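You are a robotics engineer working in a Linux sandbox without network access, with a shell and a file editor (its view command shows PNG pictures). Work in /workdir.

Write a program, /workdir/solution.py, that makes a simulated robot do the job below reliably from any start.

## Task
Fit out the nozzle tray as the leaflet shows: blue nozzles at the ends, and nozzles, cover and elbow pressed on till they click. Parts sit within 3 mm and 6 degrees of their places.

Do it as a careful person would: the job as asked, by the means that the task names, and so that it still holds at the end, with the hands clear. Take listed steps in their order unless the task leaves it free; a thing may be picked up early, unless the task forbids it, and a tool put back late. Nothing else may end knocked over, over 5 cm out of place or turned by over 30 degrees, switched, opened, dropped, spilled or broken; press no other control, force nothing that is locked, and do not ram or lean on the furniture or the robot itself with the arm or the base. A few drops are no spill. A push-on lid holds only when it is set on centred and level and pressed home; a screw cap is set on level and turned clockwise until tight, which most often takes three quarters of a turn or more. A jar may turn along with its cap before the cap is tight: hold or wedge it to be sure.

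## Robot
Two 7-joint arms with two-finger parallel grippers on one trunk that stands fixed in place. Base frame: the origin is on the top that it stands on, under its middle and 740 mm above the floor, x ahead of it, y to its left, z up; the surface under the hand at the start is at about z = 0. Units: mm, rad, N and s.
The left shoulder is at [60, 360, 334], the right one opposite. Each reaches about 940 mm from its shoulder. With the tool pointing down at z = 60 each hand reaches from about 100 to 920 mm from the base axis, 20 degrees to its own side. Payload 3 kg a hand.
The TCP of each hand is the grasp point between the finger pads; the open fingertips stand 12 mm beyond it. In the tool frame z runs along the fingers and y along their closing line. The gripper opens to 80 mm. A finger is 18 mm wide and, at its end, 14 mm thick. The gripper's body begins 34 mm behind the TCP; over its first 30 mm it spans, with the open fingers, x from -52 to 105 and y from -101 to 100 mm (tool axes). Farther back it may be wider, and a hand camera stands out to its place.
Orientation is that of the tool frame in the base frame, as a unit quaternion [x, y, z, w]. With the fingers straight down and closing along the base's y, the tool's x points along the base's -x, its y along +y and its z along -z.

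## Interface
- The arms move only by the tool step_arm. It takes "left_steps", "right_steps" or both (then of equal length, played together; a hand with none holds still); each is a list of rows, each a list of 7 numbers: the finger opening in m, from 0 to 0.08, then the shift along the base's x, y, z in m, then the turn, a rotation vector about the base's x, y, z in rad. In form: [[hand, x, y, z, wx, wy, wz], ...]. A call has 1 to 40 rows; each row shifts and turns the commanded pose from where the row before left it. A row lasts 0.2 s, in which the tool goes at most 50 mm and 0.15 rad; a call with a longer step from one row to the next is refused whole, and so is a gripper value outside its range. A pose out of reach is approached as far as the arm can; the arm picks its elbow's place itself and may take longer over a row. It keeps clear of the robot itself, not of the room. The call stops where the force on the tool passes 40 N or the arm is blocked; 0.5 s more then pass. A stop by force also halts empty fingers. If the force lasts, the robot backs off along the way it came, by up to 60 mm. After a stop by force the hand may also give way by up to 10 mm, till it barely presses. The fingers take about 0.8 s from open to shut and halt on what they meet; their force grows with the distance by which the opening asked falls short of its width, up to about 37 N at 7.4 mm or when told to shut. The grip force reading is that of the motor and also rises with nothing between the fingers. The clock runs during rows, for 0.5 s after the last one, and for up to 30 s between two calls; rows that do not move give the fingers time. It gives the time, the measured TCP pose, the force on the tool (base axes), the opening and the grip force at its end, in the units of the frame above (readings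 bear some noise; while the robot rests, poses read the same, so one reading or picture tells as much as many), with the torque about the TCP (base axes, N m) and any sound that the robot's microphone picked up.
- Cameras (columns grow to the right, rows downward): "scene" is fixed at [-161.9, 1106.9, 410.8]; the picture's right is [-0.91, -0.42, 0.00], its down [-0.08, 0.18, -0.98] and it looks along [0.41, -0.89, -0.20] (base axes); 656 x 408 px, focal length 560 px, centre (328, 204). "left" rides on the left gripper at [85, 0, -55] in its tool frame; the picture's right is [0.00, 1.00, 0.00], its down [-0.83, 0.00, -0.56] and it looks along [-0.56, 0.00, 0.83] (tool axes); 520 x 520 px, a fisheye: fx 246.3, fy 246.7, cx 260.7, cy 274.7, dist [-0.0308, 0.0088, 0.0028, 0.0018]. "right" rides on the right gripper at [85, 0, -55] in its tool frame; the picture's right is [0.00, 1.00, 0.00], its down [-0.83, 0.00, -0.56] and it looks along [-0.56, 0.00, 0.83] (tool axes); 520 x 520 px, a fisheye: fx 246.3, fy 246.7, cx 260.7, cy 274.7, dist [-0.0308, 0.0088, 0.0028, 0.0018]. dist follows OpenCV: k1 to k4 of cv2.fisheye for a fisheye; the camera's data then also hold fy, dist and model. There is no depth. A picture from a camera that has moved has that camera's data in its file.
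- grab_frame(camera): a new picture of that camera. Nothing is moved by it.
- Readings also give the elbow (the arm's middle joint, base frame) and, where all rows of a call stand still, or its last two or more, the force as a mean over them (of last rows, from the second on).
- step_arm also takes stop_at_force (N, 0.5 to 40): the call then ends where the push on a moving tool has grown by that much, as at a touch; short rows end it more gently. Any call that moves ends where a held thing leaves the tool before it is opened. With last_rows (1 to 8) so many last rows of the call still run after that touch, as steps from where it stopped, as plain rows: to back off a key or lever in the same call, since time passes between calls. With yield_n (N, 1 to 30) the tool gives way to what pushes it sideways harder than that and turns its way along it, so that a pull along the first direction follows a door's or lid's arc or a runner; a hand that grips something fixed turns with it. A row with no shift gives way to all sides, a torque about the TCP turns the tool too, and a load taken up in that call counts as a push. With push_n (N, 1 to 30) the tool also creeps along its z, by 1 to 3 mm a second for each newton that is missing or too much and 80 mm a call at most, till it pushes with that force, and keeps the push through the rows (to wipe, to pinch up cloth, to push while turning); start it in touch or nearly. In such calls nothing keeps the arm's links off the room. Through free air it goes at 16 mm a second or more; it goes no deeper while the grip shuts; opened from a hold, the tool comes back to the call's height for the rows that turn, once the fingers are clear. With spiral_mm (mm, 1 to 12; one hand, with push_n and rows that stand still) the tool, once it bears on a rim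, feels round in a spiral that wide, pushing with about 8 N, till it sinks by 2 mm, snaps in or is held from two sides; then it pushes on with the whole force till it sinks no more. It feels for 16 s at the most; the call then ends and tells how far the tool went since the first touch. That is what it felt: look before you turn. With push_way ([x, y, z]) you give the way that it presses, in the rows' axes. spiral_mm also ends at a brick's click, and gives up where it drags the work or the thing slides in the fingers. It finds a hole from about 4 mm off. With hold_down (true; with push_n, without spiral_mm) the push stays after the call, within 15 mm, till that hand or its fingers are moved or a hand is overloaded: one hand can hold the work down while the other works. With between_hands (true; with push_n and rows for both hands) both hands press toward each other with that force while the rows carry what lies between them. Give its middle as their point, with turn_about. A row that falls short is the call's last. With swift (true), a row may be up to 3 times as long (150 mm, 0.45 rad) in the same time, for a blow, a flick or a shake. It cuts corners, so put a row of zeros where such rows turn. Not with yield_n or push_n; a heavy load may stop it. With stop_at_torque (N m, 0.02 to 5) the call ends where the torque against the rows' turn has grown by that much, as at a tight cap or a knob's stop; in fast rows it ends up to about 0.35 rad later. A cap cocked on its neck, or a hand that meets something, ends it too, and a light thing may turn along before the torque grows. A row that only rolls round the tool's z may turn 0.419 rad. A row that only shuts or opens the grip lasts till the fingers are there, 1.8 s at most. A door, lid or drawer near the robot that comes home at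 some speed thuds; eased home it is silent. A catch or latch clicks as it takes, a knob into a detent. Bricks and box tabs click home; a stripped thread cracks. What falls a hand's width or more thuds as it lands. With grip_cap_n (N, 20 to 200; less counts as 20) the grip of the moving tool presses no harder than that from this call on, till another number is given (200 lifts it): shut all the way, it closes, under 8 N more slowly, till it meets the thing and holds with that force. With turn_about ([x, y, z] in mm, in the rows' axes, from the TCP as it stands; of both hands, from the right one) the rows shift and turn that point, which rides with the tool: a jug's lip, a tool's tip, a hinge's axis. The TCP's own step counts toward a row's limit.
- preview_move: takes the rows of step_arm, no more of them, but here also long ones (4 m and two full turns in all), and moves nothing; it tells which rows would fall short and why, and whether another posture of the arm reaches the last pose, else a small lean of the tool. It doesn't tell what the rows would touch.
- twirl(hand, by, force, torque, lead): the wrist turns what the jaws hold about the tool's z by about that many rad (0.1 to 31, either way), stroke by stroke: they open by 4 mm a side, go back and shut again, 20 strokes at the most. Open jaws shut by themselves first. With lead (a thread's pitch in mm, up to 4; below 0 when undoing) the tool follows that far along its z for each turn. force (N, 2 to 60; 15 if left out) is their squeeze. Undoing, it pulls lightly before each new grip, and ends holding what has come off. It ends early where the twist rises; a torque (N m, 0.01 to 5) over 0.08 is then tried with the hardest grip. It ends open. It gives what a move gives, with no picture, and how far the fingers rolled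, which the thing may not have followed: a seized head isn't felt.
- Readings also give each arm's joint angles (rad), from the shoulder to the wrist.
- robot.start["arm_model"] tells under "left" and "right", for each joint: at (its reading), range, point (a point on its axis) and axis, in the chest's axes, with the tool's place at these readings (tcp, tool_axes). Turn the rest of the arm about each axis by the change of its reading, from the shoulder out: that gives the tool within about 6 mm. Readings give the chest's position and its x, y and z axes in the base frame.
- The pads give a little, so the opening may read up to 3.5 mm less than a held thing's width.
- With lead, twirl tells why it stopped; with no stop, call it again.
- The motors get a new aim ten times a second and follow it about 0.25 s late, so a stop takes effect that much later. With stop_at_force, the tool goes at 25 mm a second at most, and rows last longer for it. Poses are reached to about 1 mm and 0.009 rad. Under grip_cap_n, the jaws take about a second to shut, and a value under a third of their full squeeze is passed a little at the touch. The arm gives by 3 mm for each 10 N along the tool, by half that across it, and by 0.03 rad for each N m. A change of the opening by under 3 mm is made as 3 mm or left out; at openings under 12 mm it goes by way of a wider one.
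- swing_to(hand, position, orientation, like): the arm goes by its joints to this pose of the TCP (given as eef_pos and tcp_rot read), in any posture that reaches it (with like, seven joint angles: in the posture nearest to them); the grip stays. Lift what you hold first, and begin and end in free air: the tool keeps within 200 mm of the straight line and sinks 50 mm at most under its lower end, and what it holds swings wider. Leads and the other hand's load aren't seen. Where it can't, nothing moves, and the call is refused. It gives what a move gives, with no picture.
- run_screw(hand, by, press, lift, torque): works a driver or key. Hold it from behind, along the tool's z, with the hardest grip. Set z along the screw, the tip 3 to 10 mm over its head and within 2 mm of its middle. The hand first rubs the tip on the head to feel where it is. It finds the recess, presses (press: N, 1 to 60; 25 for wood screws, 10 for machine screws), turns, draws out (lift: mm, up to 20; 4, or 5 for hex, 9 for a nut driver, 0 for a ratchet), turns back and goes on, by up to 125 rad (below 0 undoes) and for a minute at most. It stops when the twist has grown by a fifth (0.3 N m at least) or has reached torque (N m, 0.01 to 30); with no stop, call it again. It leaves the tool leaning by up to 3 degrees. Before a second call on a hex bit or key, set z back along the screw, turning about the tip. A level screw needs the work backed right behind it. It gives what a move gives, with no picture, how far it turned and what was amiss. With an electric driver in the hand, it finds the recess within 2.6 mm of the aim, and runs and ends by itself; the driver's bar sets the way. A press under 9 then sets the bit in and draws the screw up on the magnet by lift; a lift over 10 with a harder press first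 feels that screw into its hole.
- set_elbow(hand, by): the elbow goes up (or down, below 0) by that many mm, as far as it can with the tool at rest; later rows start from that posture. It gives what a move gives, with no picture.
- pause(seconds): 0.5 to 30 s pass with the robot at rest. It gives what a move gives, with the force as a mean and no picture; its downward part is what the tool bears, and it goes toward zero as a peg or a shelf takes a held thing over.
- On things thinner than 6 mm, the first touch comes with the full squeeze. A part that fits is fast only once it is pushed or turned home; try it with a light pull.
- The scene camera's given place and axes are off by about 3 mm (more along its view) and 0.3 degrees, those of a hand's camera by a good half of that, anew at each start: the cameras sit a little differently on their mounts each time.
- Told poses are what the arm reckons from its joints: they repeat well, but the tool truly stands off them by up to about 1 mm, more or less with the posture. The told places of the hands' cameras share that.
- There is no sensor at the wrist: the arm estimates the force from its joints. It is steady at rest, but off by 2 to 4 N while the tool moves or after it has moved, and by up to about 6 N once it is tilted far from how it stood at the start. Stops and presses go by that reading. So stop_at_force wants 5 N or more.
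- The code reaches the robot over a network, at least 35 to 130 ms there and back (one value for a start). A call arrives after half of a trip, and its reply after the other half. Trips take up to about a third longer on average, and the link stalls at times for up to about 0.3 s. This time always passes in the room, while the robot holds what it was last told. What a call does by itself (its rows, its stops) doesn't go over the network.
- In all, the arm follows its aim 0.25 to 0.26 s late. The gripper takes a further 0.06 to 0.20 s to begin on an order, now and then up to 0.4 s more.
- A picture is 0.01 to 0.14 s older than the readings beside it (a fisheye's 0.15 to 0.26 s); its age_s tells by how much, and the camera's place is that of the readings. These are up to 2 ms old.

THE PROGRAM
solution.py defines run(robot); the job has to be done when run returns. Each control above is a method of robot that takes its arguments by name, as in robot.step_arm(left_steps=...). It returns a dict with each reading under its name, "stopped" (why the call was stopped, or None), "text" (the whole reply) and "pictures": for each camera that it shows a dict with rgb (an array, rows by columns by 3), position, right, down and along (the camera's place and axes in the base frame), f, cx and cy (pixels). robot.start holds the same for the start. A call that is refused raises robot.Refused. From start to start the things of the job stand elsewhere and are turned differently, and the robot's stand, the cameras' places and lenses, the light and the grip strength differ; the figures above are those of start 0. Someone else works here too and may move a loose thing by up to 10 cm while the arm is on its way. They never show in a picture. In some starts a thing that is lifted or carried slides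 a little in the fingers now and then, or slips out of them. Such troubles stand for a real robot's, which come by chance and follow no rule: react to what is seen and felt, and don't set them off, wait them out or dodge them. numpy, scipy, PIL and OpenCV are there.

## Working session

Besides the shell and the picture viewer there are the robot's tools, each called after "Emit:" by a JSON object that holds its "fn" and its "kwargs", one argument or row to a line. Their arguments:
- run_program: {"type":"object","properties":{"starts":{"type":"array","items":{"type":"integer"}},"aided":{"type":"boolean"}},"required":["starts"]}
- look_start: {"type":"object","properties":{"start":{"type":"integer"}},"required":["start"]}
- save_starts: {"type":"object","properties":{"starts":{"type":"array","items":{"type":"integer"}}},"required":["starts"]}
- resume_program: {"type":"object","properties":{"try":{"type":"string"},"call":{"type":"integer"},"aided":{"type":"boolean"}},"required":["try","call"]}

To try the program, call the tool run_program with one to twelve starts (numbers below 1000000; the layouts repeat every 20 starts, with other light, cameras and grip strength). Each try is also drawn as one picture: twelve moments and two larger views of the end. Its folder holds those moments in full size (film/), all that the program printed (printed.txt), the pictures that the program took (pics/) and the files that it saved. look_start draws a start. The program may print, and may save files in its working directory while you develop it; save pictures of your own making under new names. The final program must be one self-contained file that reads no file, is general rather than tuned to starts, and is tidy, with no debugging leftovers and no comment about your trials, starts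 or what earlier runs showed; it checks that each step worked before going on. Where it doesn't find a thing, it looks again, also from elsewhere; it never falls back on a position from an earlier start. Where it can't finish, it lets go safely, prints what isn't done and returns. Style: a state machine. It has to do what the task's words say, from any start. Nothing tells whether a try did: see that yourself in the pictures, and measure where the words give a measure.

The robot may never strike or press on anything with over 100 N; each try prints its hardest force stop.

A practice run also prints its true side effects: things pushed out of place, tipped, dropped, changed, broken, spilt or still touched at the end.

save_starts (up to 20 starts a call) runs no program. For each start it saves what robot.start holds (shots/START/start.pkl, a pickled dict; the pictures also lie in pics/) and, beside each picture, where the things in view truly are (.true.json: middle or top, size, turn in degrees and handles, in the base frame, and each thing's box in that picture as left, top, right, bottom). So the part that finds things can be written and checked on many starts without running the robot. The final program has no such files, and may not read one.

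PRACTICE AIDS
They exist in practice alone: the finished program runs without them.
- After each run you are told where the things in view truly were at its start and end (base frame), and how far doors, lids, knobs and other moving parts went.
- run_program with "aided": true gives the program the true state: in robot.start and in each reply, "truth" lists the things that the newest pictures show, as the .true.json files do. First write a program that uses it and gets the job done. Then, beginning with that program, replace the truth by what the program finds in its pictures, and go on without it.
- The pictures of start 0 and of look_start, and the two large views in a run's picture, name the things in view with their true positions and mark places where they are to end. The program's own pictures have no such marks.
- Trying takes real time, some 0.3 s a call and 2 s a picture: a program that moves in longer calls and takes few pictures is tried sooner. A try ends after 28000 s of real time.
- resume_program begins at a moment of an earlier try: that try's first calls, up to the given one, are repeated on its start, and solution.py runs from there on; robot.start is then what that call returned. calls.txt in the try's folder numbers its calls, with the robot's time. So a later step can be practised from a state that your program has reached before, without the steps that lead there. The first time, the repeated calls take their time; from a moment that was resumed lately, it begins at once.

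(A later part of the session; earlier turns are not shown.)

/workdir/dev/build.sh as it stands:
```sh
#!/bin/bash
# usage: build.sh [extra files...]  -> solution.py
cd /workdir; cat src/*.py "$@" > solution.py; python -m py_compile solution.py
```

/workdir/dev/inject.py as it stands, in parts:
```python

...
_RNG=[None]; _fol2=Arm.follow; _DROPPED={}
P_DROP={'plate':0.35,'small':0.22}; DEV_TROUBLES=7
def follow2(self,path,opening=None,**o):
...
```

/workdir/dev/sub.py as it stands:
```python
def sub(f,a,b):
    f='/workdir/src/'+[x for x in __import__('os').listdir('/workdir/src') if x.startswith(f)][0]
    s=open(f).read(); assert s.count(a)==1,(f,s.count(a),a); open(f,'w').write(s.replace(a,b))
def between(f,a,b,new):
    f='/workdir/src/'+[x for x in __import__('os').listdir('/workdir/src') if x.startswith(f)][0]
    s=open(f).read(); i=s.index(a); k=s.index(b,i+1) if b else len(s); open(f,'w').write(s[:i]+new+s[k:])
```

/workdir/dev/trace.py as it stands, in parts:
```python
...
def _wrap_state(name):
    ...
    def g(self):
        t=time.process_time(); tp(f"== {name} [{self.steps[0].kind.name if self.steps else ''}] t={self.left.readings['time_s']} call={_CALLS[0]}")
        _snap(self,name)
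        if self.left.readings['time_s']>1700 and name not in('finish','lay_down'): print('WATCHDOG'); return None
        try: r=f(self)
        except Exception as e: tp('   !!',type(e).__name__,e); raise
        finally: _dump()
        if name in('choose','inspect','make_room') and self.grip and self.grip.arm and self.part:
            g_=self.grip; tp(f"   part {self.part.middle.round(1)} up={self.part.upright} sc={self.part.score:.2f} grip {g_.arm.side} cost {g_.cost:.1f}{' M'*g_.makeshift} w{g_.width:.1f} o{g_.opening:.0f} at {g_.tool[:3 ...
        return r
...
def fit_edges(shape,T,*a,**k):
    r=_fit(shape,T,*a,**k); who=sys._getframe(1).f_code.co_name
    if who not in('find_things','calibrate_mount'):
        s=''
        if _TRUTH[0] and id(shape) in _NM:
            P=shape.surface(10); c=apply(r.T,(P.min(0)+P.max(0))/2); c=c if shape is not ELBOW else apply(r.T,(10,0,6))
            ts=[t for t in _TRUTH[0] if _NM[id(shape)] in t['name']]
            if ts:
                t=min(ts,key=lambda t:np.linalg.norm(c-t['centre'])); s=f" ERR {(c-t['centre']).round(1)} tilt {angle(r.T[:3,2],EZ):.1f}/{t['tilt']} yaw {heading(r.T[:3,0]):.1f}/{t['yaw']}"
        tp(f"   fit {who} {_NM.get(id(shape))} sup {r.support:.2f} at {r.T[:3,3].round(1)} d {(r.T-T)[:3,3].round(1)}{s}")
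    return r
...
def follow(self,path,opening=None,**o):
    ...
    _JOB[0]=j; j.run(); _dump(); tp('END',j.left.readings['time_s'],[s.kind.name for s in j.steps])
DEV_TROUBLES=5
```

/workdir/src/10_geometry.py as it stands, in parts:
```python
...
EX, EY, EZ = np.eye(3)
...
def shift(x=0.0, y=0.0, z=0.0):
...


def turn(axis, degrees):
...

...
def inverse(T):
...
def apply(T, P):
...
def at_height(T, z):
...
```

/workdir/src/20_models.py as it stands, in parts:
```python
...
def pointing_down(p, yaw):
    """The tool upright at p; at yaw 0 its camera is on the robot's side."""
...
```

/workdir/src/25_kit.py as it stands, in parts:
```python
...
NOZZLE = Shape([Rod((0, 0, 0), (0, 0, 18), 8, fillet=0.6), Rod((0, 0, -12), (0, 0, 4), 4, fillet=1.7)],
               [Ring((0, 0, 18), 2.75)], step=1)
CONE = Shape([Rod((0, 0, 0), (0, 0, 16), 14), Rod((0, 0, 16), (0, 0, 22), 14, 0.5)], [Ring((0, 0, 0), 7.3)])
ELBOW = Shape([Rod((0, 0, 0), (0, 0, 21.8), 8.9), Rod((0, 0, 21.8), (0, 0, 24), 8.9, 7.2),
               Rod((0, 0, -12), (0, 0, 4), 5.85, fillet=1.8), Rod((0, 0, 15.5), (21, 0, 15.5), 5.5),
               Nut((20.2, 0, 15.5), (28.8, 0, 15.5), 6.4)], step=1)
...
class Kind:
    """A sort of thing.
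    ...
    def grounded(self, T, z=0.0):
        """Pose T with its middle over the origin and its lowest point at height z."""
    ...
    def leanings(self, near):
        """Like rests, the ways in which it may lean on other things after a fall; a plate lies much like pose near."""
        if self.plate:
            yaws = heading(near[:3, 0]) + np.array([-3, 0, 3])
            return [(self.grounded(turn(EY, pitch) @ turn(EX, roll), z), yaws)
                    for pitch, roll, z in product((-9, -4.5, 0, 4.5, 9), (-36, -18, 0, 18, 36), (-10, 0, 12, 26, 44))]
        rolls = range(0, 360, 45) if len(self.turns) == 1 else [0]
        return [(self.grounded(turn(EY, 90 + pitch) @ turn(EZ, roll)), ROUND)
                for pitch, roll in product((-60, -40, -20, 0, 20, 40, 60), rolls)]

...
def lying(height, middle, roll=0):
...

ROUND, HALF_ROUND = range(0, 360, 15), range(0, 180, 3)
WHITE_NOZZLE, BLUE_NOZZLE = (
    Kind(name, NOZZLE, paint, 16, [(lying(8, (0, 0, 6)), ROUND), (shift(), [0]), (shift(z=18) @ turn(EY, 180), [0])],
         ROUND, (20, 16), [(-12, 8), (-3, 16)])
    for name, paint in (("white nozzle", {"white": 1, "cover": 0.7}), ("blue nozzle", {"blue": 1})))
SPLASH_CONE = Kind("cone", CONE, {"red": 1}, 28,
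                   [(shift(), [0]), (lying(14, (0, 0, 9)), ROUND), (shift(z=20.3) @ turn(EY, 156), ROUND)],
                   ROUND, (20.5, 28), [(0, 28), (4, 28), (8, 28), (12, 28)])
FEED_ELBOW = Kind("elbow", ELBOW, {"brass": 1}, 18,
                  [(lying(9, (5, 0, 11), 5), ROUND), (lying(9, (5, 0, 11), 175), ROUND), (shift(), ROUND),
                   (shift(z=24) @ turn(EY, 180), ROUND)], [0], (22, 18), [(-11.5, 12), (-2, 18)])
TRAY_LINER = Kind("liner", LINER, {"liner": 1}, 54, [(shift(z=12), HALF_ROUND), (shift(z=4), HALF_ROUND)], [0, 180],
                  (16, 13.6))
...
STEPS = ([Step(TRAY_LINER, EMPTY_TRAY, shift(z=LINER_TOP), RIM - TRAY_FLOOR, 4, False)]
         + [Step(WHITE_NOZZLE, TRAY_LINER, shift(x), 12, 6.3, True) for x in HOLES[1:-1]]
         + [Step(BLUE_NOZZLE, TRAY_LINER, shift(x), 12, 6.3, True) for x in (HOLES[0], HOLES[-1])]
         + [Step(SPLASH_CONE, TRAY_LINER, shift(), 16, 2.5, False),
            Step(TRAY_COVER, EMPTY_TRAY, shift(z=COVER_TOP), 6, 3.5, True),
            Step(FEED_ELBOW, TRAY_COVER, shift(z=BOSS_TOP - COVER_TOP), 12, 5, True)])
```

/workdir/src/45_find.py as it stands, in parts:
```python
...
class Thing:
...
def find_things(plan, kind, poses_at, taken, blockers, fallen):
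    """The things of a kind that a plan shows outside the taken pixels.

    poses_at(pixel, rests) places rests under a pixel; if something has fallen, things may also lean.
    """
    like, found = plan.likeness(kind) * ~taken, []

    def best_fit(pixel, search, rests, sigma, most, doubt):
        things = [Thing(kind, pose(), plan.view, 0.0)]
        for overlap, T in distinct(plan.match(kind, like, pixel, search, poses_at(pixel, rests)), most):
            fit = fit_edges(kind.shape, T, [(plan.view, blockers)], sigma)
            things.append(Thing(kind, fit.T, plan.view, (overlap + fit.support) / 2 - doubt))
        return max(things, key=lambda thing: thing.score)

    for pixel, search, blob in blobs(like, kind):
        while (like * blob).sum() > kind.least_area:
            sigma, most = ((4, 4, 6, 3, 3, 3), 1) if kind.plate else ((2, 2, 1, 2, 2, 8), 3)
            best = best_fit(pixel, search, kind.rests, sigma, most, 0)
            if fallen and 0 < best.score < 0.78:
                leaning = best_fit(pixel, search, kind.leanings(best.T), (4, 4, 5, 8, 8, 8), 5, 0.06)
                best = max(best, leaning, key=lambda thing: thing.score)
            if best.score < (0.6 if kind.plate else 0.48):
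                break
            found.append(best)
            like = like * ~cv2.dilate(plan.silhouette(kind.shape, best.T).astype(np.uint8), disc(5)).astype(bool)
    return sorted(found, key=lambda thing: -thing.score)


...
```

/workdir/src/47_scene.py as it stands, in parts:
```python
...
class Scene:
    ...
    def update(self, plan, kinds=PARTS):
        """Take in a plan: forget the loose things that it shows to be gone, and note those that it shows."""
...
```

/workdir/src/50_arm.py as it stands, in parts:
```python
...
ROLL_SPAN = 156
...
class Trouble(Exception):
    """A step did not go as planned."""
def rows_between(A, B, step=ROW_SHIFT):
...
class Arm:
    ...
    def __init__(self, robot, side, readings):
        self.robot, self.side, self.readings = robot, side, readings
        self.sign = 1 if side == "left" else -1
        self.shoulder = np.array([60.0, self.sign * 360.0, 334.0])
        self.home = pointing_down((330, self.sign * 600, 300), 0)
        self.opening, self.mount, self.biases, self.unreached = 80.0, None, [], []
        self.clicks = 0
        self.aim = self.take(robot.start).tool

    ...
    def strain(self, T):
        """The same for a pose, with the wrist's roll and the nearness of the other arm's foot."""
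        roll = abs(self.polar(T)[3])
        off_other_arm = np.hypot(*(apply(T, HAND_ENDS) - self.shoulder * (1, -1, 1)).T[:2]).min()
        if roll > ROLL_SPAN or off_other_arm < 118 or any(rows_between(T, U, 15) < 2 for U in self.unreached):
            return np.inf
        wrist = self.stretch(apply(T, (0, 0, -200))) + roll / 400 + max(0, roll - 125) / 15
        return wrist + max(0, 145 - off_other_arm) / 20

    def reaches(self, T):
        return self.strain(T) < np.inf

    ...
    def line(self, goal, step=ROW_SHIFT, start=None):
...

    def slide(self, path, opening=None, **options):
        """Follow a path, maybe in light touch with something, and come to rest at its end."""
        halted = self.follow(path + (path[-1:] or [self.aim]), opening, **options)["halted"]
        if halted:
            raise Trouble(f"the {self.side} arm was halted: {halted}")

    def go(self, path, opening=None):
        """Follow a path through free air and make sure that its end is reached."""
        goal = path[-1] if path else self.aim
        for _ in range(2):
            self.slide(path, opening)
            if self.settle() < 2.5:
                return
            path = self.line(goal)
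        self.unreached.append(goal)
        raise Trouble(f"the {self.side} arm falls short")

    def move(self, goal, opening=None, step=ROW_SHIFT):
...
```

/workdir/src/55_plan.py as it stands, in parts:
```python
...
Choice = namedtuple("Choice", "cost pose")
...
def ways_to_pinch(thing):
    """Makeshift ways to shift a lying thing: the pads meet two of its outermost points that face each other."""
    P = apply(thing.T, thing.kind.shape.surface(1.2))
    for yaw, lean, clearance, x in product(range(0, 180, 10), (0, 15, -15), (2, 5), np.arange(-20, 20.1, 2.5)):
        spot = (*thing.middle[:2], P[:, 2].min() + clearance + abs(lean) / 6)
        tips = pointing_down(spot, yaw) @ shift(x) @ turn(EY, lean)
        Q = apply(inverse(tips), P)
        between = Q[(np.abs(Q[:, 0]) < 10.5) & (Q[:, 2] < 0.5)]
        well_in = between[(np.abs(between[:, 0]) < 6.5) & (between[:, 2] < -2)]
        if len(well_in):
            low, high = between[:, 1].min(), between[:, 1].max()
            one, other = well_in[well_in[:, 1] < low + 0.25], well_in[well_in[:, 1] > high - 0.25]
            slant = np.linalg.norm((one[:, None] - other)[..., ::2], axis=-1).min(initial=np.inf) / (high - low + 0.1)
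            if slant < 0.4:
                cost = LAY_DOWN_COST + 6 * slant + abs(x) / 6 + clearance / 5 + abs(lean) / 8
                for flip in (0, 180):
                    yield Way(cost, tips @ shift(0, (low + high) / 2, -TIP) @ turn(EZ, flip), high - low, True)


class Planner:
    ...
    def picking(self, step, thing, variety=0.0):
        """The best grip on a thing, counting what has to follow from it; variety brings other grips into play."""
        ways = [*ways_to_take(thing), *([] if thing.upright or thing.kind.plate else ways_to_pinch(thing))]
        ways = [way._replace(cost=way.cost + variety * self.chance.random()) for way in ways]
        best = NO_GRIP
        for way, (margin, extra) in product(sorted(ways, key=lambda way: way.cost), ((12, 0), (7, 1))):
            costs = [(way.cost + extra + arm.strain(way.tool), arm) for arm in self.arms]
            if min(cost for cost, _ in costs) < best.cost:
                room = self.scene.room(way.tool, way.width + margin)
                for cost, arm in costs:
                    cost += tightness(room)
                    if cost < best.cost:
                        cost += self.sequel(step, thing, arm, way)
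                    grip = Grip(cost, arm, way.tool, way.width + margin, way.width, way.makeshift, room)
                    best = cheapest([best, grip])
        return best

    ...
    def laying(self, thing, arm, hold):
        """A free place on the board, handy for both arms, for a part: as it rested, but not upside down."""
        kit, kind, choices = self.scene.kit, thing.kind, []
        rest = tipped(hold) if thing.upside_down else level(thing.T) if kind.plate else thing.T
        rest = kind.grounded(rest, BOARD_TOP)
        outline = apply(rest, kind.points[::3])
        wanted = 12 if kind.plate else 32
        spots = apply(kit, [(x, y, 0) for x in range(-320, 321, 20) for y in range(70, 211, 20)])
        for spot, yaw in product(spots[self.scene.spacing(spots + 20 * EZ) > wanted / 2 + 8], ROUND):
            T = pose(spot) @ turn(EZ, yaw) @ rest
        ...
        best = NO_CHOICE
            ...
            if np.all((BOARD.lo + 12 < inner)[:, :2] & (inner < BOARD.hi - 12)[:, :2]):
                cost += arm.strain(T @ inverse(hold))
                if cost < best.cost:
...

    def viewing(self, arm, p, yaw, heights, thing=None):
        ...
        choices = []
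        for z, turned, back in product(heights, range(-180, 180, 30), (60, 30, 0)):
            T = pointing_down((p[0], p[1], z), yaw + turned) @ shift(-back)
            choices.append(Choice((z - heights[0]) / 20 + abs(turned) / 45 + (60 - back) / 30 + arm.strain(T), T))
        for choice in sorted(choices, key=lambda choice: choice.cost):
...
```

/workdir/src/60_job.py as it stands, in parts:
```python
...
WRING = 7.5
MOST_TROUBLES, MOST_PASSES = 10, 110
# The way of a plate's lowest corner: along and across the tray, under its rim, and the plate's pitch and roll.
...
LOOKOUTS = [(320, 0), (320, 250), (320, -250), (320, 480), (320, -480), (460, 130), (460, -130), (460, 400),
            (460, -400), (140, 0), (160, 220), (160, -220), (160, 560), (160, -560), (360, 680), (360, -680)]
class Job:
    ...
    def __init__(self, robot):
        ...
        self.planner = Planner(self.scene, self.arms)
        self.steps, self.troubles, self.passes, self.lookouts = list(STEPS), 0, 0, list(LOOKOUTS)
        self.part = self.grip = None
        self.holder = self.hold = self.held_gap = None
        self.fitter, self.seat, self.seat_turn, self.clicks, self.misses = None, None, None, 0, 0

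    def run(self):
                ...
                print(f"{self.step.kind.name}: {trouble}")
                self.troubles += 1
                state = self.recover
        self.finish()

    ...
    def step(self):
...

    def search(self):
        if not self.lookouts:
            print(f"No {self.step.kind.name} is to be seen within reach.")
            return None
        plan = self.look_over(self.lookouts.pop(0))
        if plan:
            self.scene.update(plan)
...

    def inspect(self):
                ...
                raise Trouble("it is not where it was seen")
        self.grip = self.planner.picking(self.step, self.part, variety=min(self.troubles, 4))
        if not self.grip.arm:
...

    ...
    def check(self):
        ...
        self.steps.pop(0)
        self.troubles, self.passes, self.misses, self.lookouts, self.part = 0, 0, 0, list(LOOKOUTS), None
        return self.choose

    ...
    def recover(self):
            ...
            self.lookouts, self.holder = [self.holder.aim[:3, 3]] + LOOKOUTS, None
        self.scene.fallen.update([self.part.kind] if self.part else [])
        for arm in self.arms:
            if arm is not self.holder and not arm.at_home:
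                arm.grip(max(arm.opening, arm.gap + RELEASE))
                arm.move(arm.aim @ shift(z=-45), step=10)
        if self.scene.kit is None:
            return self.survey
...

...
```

```bash
cd /workdir; R=$(ls -d runs/* | tail -1); echo $R; grep "PV\|HOME" $R/trace.txt | cut -c1-130
```

```text
runs/046_start27
HOME left 42 [-1.1 -0.6  0.4  2.7  0.2  1.  -0.9]
PV right z 20 yaw 30 min x at y=220,290,360: [210, 230, 260]
PV right z 122 yaw 30 min x at y=220,290,360: [190, 250, 310]
PV right z 122 yaw 120 min x at y=220,290,360: [190, 250, 310]
PV right z 122 yaw -45 min x at y=220,290,360: [190, 330, 360]
HOME left 20 [-1.1 -0.6  0.5  2.1  0.3  1.6 -0.6]
PV right z 20 yaw 30 min x at y=220,290,360: [210, 230, 260]
PV right z 122 yaw 30 min x at y=220,290,360: [200, 240, 310]
PV right z 122 yaw 120 min x at y=220,290,360: [200, 240, 310]
PV right z 122 yaw -45 min x at y=220,290,360: [200, 330, 360]
HOME left 0 [-1.1 -0.6  0.6  1.7  0.4  2.  -0.4]
PV right z 20 yaw 30 min x at y=220,290,360: [210, 230, 260]
PV right z 122 yaw 30 min x at y=220,290,360: [200, 240, 310]
PV right z 122 yaw 120 min x at y=220,290,360: [200, 240, 310]
PV right z 122 yaw -45 min x at y=220,290,360: [200, 330, 360]
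HOME left 90 [-1.7 -0.5  0.2  2.5  0.1  1.1 -0.1]
PV right z 20 yaw 30 min x at y=220,290,360: [210, 230, 260]
PV right z 122 yaw 30 min x at y=220,290,360: [180, 230, 270]
PV right z 122 yaw 120 min x at y=220,290,360: [180, 230, 270]
PV right z 122 yaw -45 min x at y=220,290,360: [180, 230, 360]
HOME right 42 [-0.2 -0.6 -0.5  2.7 -0.3  1.  -0.5]
PV left z 20 yaw 30 min x at y=220,290,360: [210, 260, 300]
PV left z 122 yaw 30 min x at y=220,290,360: [250, 300, 310]
PV left z 122 yaw 120 min x at y=220,290,360: [250, 300, 310]
PV left z 122 yaw -45 min x at y=220,290,360: [270, 310, 320]
HOME right 20 [-0.1 -0.5 -0.2  2.1 -0.1  1.6 -0.3]
PV left z 20 yaw 30 min x at y=220,290,360: [210, 250, 290]
PV left z 122 yaw 30 min x at y=220,290,360: [240, 290, 310]
PV left z 122 yaw 120 min x at y=220,290,360: [240, 290, 300]
PV left z 122 yaw -45 min x at y=220,290,360: [260, 300, 310]
HOME right 0 [-0.  -0.4  0.   1.7  0.   1.9 -0. ]
PV left z 20 yaw 30 min x at y=220,290,360: [210, 240, 280]
PV left z 122 yaw 30 min x at y=220,290,360: [230, 290, 300]
PV left z 122 yaw 120 min x at y=220,290,360: [230, 290, 300]
PV left z 122 yaw -45 min x at y=220,290,360: [250, 300, 310]
HOME right 90 [-0.7 -0.7 -0.7  2.5 -0.5  1.2  0.4]
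PV left z 20 yaw 30 min x at y=220,290,360: [210, 290, 330]
PV left z 122 yaw 30 min x at y=220,290,360: [280, 340, 360]
PV left z 122 yaw 120 min x at y=220,290,360: [280, 340, 360]
PV left z 122 yaw -45 min x at y=220,290,360: [300, 350, 360]
```

```bash
cd /workdir; cat > /tmp/ed.py <<'EOF'
from sub import *
# odd rests only after a fall
between('25_','ROUND, HALF_ROUND =','TRAY_LINER =','''ROUND, HALF_ROUND = range(0, 360, 15), range(0, 180, 3)
WHITE_NOZZLE, BLUE_NOZZLE = (
    Kind(name, NOZZLE, paint, 16, [(lying(8, (0, 0, 6)), ROUND), (shift(), [0])], ROUND, (20, 16), [(-12, 8), (-3, 16)])
    for name, paint in (("white nozzle", {"white": 1, "cover": 0.7}), ("blue nozzle", {"blue": 1})))
SPLASH_CONE = Kind("cone", CONE, {"red": 1}, 28, [(shift(), [0]), (lying(14, (0, 0, 9)), ROUND)], ROUND,
                   (20.5, 28), [(0, 28), (4, 28), (8, 28), (12, 28)])
FEED_ELBOW = Kind("elbow", ELBOW, {"brass": 1}, 18,
                  [(lying(9, (5, 0, 11), 5), ROUND), (lying(9, (5, 0, 11), 175), ROUND), (shift(), ROUND)], [0],
                  (22, 18), [(-11.5, 12), (-2, 18)])
''')
sub('25_','''        return [(self.grounded(turn(EY, 90 + pitch) @ turn(EZ, roll)), ROUND)
                for pitch, roll in product((-60, -40, -20, 0, 20, 40, 60), rolls)]''','''        return [(self.grounded(turn(EY, tilt) @ turn(EZ, roll)), ROUND)
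                for tilt, roll in product((30, 50, 70, 90, 110, 133, 156, 180), rolls)]''')
sub('25_','the ways in which it may lean on other things after a fall; a plate lies much like pose near.','the ways it may lean or stand on its head after a fall; a plate lies much like pose near.')
sub('45_','''                leaning = best_fit(pixel, search, kind.leanings(best.T), (4, 4, 5, 8, 8, 8), 5, 0.06)''',
'''                sigma = (4, 4, 8, 6, 6, 3) if kind.plate else (2, 2, 1.5, 6, 6, 8)
                leaning = best_fit(pixel, search, kind.leanings(best.T), sigma, 5, 0.06)''')
sub('45_','if fallen and 0 < best.score < 0.78:','if fallen and 0.4 < best.score < 0.78:')
# arm
sub('50_','pointing_down((330, self.sign * 600, 300), 0)','pointing_down((330, self.sign * 600, 300), 0)')
sub('50_','''        if roll > ROLL_SPAN or off_other_arm < 118 or any(rows_between(T, U, 15) < 2 for U in self.unreached):
''','''        unreached = any(rows_between(T, at_height(U, T[2, 3]), 15) < 2 for U in self.unreached)
        if roll > ROLL_SPAN or off_other_arm < 118 or unreached:
''')
sub('50_','''    def reaches(self, T):''','''    def crossing(self, T):
        """The strain of a pose, and more where the wrist comes so near the other arm's shoulder that it may be halted."""
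        apart = np.hypot(*(apply(T, (0, 0, -200)) - self.shoulder * (1, -1, 1))[:2])
        return self.strain(T) + max(0, 270 - apart) / 4

    def reaches(self, T):''')
between('50_','    def slide(self','    def go(self','''    def slide(self, path, opening=None, **options):
        """Follow a path, maybe in light touch with something, and rest at its end; if out of reach, go back along it."""
        way = [self.aim] + path
        halted = self.follow(path + way[-1:], opening, **options)["halted"]
        if halted == "out of reach":
            back = way[:max(1, np.argmin([rows_between(self.aim, T) for T in way]))][::-1]
            self.follow(self.line(back[0]) + back[1:] + back[-1:])
        if halted:
            raise Trouble(f"the {self.side} arm was halted: {halted}")

''')
sub('55_','costs = [(way.cost + extra + arm.strain(way.tool), arm) for arm in self.arms]','costs = [(way.cost + extra + arm.crossing(way.tool), arm) for arm in self.arms]')
sub('55_','product(range(0, 180, 10), (0, 15, -15), (2, 5),','product(range(0, 180, 10), (0, 15, -15, 30, -30), (2, 5),')
sub('55_','''(60, 30, 0)):
            T = pointing_down((p[0], p[1], z), yaw + turned) @ shift(-back)
            choices.append(Choice((z - heights[0]) / 20 + abs(turned) / 45 + (60 - back) / 30 + arm.strain(T), T))''','''(60, 30, 0, 100)):
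            T = pointing_down((p[0], p[1], z), yaw + turned) @ shift(-back)
            choices.append(Choice((z - heights[0]) / 20 + abs(turned) / 45 + abs(60 - back) / 30 + arm.crossing(T), T))''')
sub('55_','cost += arm.strain(T @ inverse(hold))','cost += arm.crossing(T @ inverse(hold))')
# job
sub('60_','MOST_TROUBLES, MOST_PASSES = 10, 110','MOST_TROUBLES, MOST_PASSES = 24, 260')
sub('60_','''        self.steps, self.troubles, self.passes, self.lookouts = list(STEPS), 0, 0, list(LOOKOUTS)
        self.part = self.grip = None
        self.holder = self.hold = self.held_gap = None
        self.fitter, self.seat, self.seat_turn, self.clicks, self.misses = None, None, None, 0, 0
''','''        self.steps = list(STEPS)
        self.begin_step()

    def begin_step(self):
        self.troubles = self.fumbles = self.misses = self.passes = self.clicks = 0
        self.part = self.grip = self.holder = self.hold = self.held_gap = None
        self.fitter = self.seat = self.seat_turn = None
        self.lookouts = list(LOOKOUTS)
        self.left.unreached, self.right.unreached = [], []
''')
sub('60_','''        self.troubles, self.passes, self.misses, self.lookouts, self.part = 0, 0, 0, list(LOOKOUTS), None
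''','''        self.begin_step()
''')
sub('60_','variety=min(self.troubles, 4))','variety=np.clip(self.fumbles - 1, 0, 4))')
sub('60_','''        self.troubles += 1
        return self.choose''','''        self.fumbles += 1
        return self.choose''')
sub('60_','''        self.scene.fallen.update([self.part.kind] if self.part else [])
''','''        self.fumbles += not lost and self.holder is None
        self.scene.fallen.add(self.step.kind)
''')
sub('60_','''                arm.move(arm.aim @ shift(z=-45), step=10)
''','''                with suppress(Trouble):
                    arm.move(arm.aim @ shift(z=-45), step=10)
''')
sub('60_','''    def search(self):
        if not self.lookouts:''','''    def search(self):
        """Look from the next lookout; after the first few, with nothing taken for granted."""
        if len(self.lookouts) == len(LOOKOUTS) - 3:
            self.scene.fallen.add(self.step.kind)
            self.left.unreached, self.right.unreached = [], []
        if not self.lookouts:''')
EOF
cd dev; PYTHONPATH=. python /tmp/ed.py; cd ..; sed -i "s/who not in('find_things','calibrate_mount')/who not in('best_fit','calibrate_mount')/; s/^DEV_TROUBLES=5/DEV_TROUBLES=9/; s/>1700 and/>2200 and/" dev/trace.py; sed -i 's/; DEV_TROUBLES=7//' dev/inject.py; dev/build.sh dev/trace.py; cat dev/tplan.py; cd dev; python tplan.py 47 58 48 56 2>&1 | cut -c1-250
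```

```text
from db import *
for s in map(int,sys.argv[1:]):
    sc=scene_of(entries(s)[-1],.6); pl=Planner(sc,[FA('left'),FA('right')]); print('start',s)
    for st in STEPS:
        t0=time.time(); ch=[(pl.picking(st,t),t) for t in sc.loose if t.kind is st.kind]
        if not ch: print('  none seen',st.kind.name); continue
        g,t=min(ch,key=lambda x:x[0].cost); dt=time.time()-t0
        if g.arm is None: print('  NONE',st.kind.name); continue
        h=inverse(g.tool)@t.T; a,b=pl.fitting(st,g.arm,h),pl.taking(st,g.arm,h,g.width); room=sc.room(g.tool,g.opening); sc.loose.remove(t); x=''
        if min(a.cost,b.cost)>10 or g.makeshift: t0=time.time(); c=pl.laying(st.kind,g.arm,h,t.T); x=f'lay {c.cost:.1f} {c.pose[:3,3].round()} {time.time()-t0:.1f}s'
        elif a.cost<b.cost: x=f'yaw {yaw_of(sc.seat(st)@a.pose@inverse(h)):.0f}'
        if room<3 or g.cost>6: print(f"  {'M' if g.makeshift else ' '} {st.kind.name[:5]} {t.middle.round()} ax {heading(t.T[:3,2]):.0f} {g.arm.side[0]} c{g.cost:.1f} w{g.width:.1f} o{g.opening:.0f} z{g.tool[2,3]-24:.1f} yaw {yaw_of(g.tool):.0f} lean {angle(g.tool[:3,2],-EZ):.0f} room {room:.1f} fit {a.cost:.1f} take {b.cost:.1f} {dt:.1f}s {x}")
        sc.fitted.append(Thing(st.kind,sc.seat(st)))
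start 47
Traceback (most recent call last):
  File "/workdir/dev/tplan.py", line 10, in <module>
    if min(a.cost,b.cost)>10 or g.makeshift: t0=time.time(); c=pl.laying(st.kind,g.arm,h,t.T); x=f'lay {c.cost:.1f} {c.pose[:3,3].round()} {time.time()-t0:.1f}s'
                                                               ~~~~~~~~~^^^^^^^^^^^^^^^^^^^^^
TypeError: Planner.laying() takes 4 positional arguments but 5 were given
```

```bash
cd /workdir/dev; sed -i 's/pl.laying(st.kind,g.arm,h,t.T)/pl.laying(t,g.arm,h)/' tplan.py; (python tplan.py 47 58 > /tmp/a1 2>&1 & python tplan.py 48 56 53 > /tmp/a2 2>&1 & wait); cat /tmp/a1 /tmp/a2 | cut -c1-200
```

```text
start 47
  M white [387.  41.  20.] ax 84 l c8.0 w32.2 o44 z1.9 yaw -160 lean 0 room 3.9 fit inf take inf 13.0s lay 1.3 [436. -91.  20.] 0.3s
  M white [310. 135.  20.] ax -173 r c10.3 w16.4 o28 z1.8 yaw -170 lean 0 room 3.8 fit inf take inf 12.4s lay 0.6 [436.  29.  20.] 0.2s
  M white [271. 379.   8.] ax 49 r c12.0 w32.3 o44 z-8.3 yaw 160 lean 15 room 3.8 fit inf take inf 9.0s lay 0.4 [436.  32.  20.] 0.2s
  M white [365. -21.  20.] ax 93 r c19.1 w32.3 o39 z1.8 yaw 160 lean 0 room 0.5 fit inf take inf 8.0s lay 0.4 [436.  29.  20.] 0.2s
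    blue  [385. 169.  20.] ax 119 r c6.3 w8.0 o15 z1.9 yaw 119 lean 0 room 2.1 fit inf take 1.0 3.3s 
  M blue  [364.  11.  20.] ax 58 l c9.3 w24.1 o36 z1.9 yaw -170 lean 0 room 3.9 fit inf take inf 2.3s lay 0.6 [417.  29.  20.] 0.2s
  M cone [379. -79.  26.] ax -93 l c8.2 w32.0 o44 z1.8 yaw -130 lean 0 room 3.8 fit inf take inf 1.7s lay 0.4 [409.  31.  26.] 0.2s
  M elbow [ 328. -381.   20.] ax -8 l c10.1 w36.4 o48 z5.9 yaw -100 lean 15 room 5.9 fit inf take inf 1.0s lay 0.5 [410.  44.  21.] 0.5s
start 58
  M white [360. 235.  20.] ax -44 r c7.8 w32.3 o44 z1.8 yaw 70 lean 0 room 3.8 fit inf take inf 2.4s lay 0.3 [417.  31.  20.] 0.2s
  M white [311. 100.  20.] ax -178 r c8.5 w16.4 o28 z1.4 yaw -180 lean 0 room 3.4 fit inf take inf 1.4s lay 0.5 [417.  29.  20.] 0.2s
  M elbow [ 335. -379.   21.] ax -63 l c9.9 w43.6 o56 z3.4 yaw -90 lean 15 room 3.5 fit inf take 5.2 1.2s lay 0.6 [409.  48.  21.] 0.5s
start 48
  M white [382. 114.  20.] ax -70 r c7.6 w32.3 o44 z1.7 yaw -180 lean 0 room 3.7 fit inf take inf 1.2s lay 1.4 [437.  31.  20.] 0.2s
  M blue  [382.  43.  20.] ax 47 r c7.7 w32.3 o44 z1.7 yaw 160 lean 0 room 3.7 fit inf take inf 1.1s lay 0.3 [418.  31.  20.] 0.2s
start 56
  M white [ 382. -108.   20.] ax -49 l c7.7 w32.3 o44 z1.8 yaw -160 lean 0 room 3.8 fit inf take inf 4.5s lay 0.2 [416.  10.  20.] 0.2s
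  M white [378. -32.  20.] ax 56 r c7.9 w32.3 o44 z1.8 yaw 170 lean 0 room 3.8 fit inf take inf 3.1s lay 0.1 [417.  11.  20.] 0.1s
  M white [314.  58.  20.] ax -133 r c9.3 w24.2 o36 z1.4 yaw -180 lean 0 room 3.4 fit inf take inf 2.0s lay 0.4 [416.   9.  20.] 0.1s
    cone [ 331. -412.   22.] ax -160 l c9.3 w28.0 o40 z8.0 yaw -90 lean 15 room 2.4 fit 4.8 take inf 0.3s yaw -90
    cover [ 442. -402.   16.] ax 1 r c7.1 w24.0 o36 z12.6 yaw 0 lean 0 room 3.5 fit inf take inf 0.1s lay 3.0 [ 421. -290.   22.] 2.7s
start 53
  M blue  [378. -53.  20.] ax 65 l c8.3 w32.2 o44 z1.4 yaw -180 lean 0 room 3.4 fit inf take inf 1.0s lay 0.9 [399. -12.  21.] 0.2s
    cover [ 469. -339.   17.] ax 8 r c7.1 w24.0 o36 z12.8 yaw 2 lean 0 room 3.5 fit inf take inf 0.1s lay 3.0 [ 421. -290.   22.] 2.8s
```

```bash
cd /workdir; ls; wc -l src/*.py; cat dev/build.sh; ls runs 2>/dev/null | tail -5
```

```text
__pycache__
dev
lay.py
pics
runs
shots
solution.py
src
start0
v
  242 src/10_geometry.py
   44 src/20_models.py
  106 src/25_kit.py
   51 src/30_camera.py
  132 src/40_fit.py
  206 src/45_find.py
  120 src/47_scene.py
  242 src/50_arm.py
  173 src/55_plan.py
  489 src/60_job.py
 1805 total
#!/bin/bash
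# usage: build.sh [extra files...]  -> solution.py
cd /workdir; cat src/*.py "$@" > solution.py; python -m py_compile solution.py
044_start49
044_start57
044_start58
045_start27
046_start27
```

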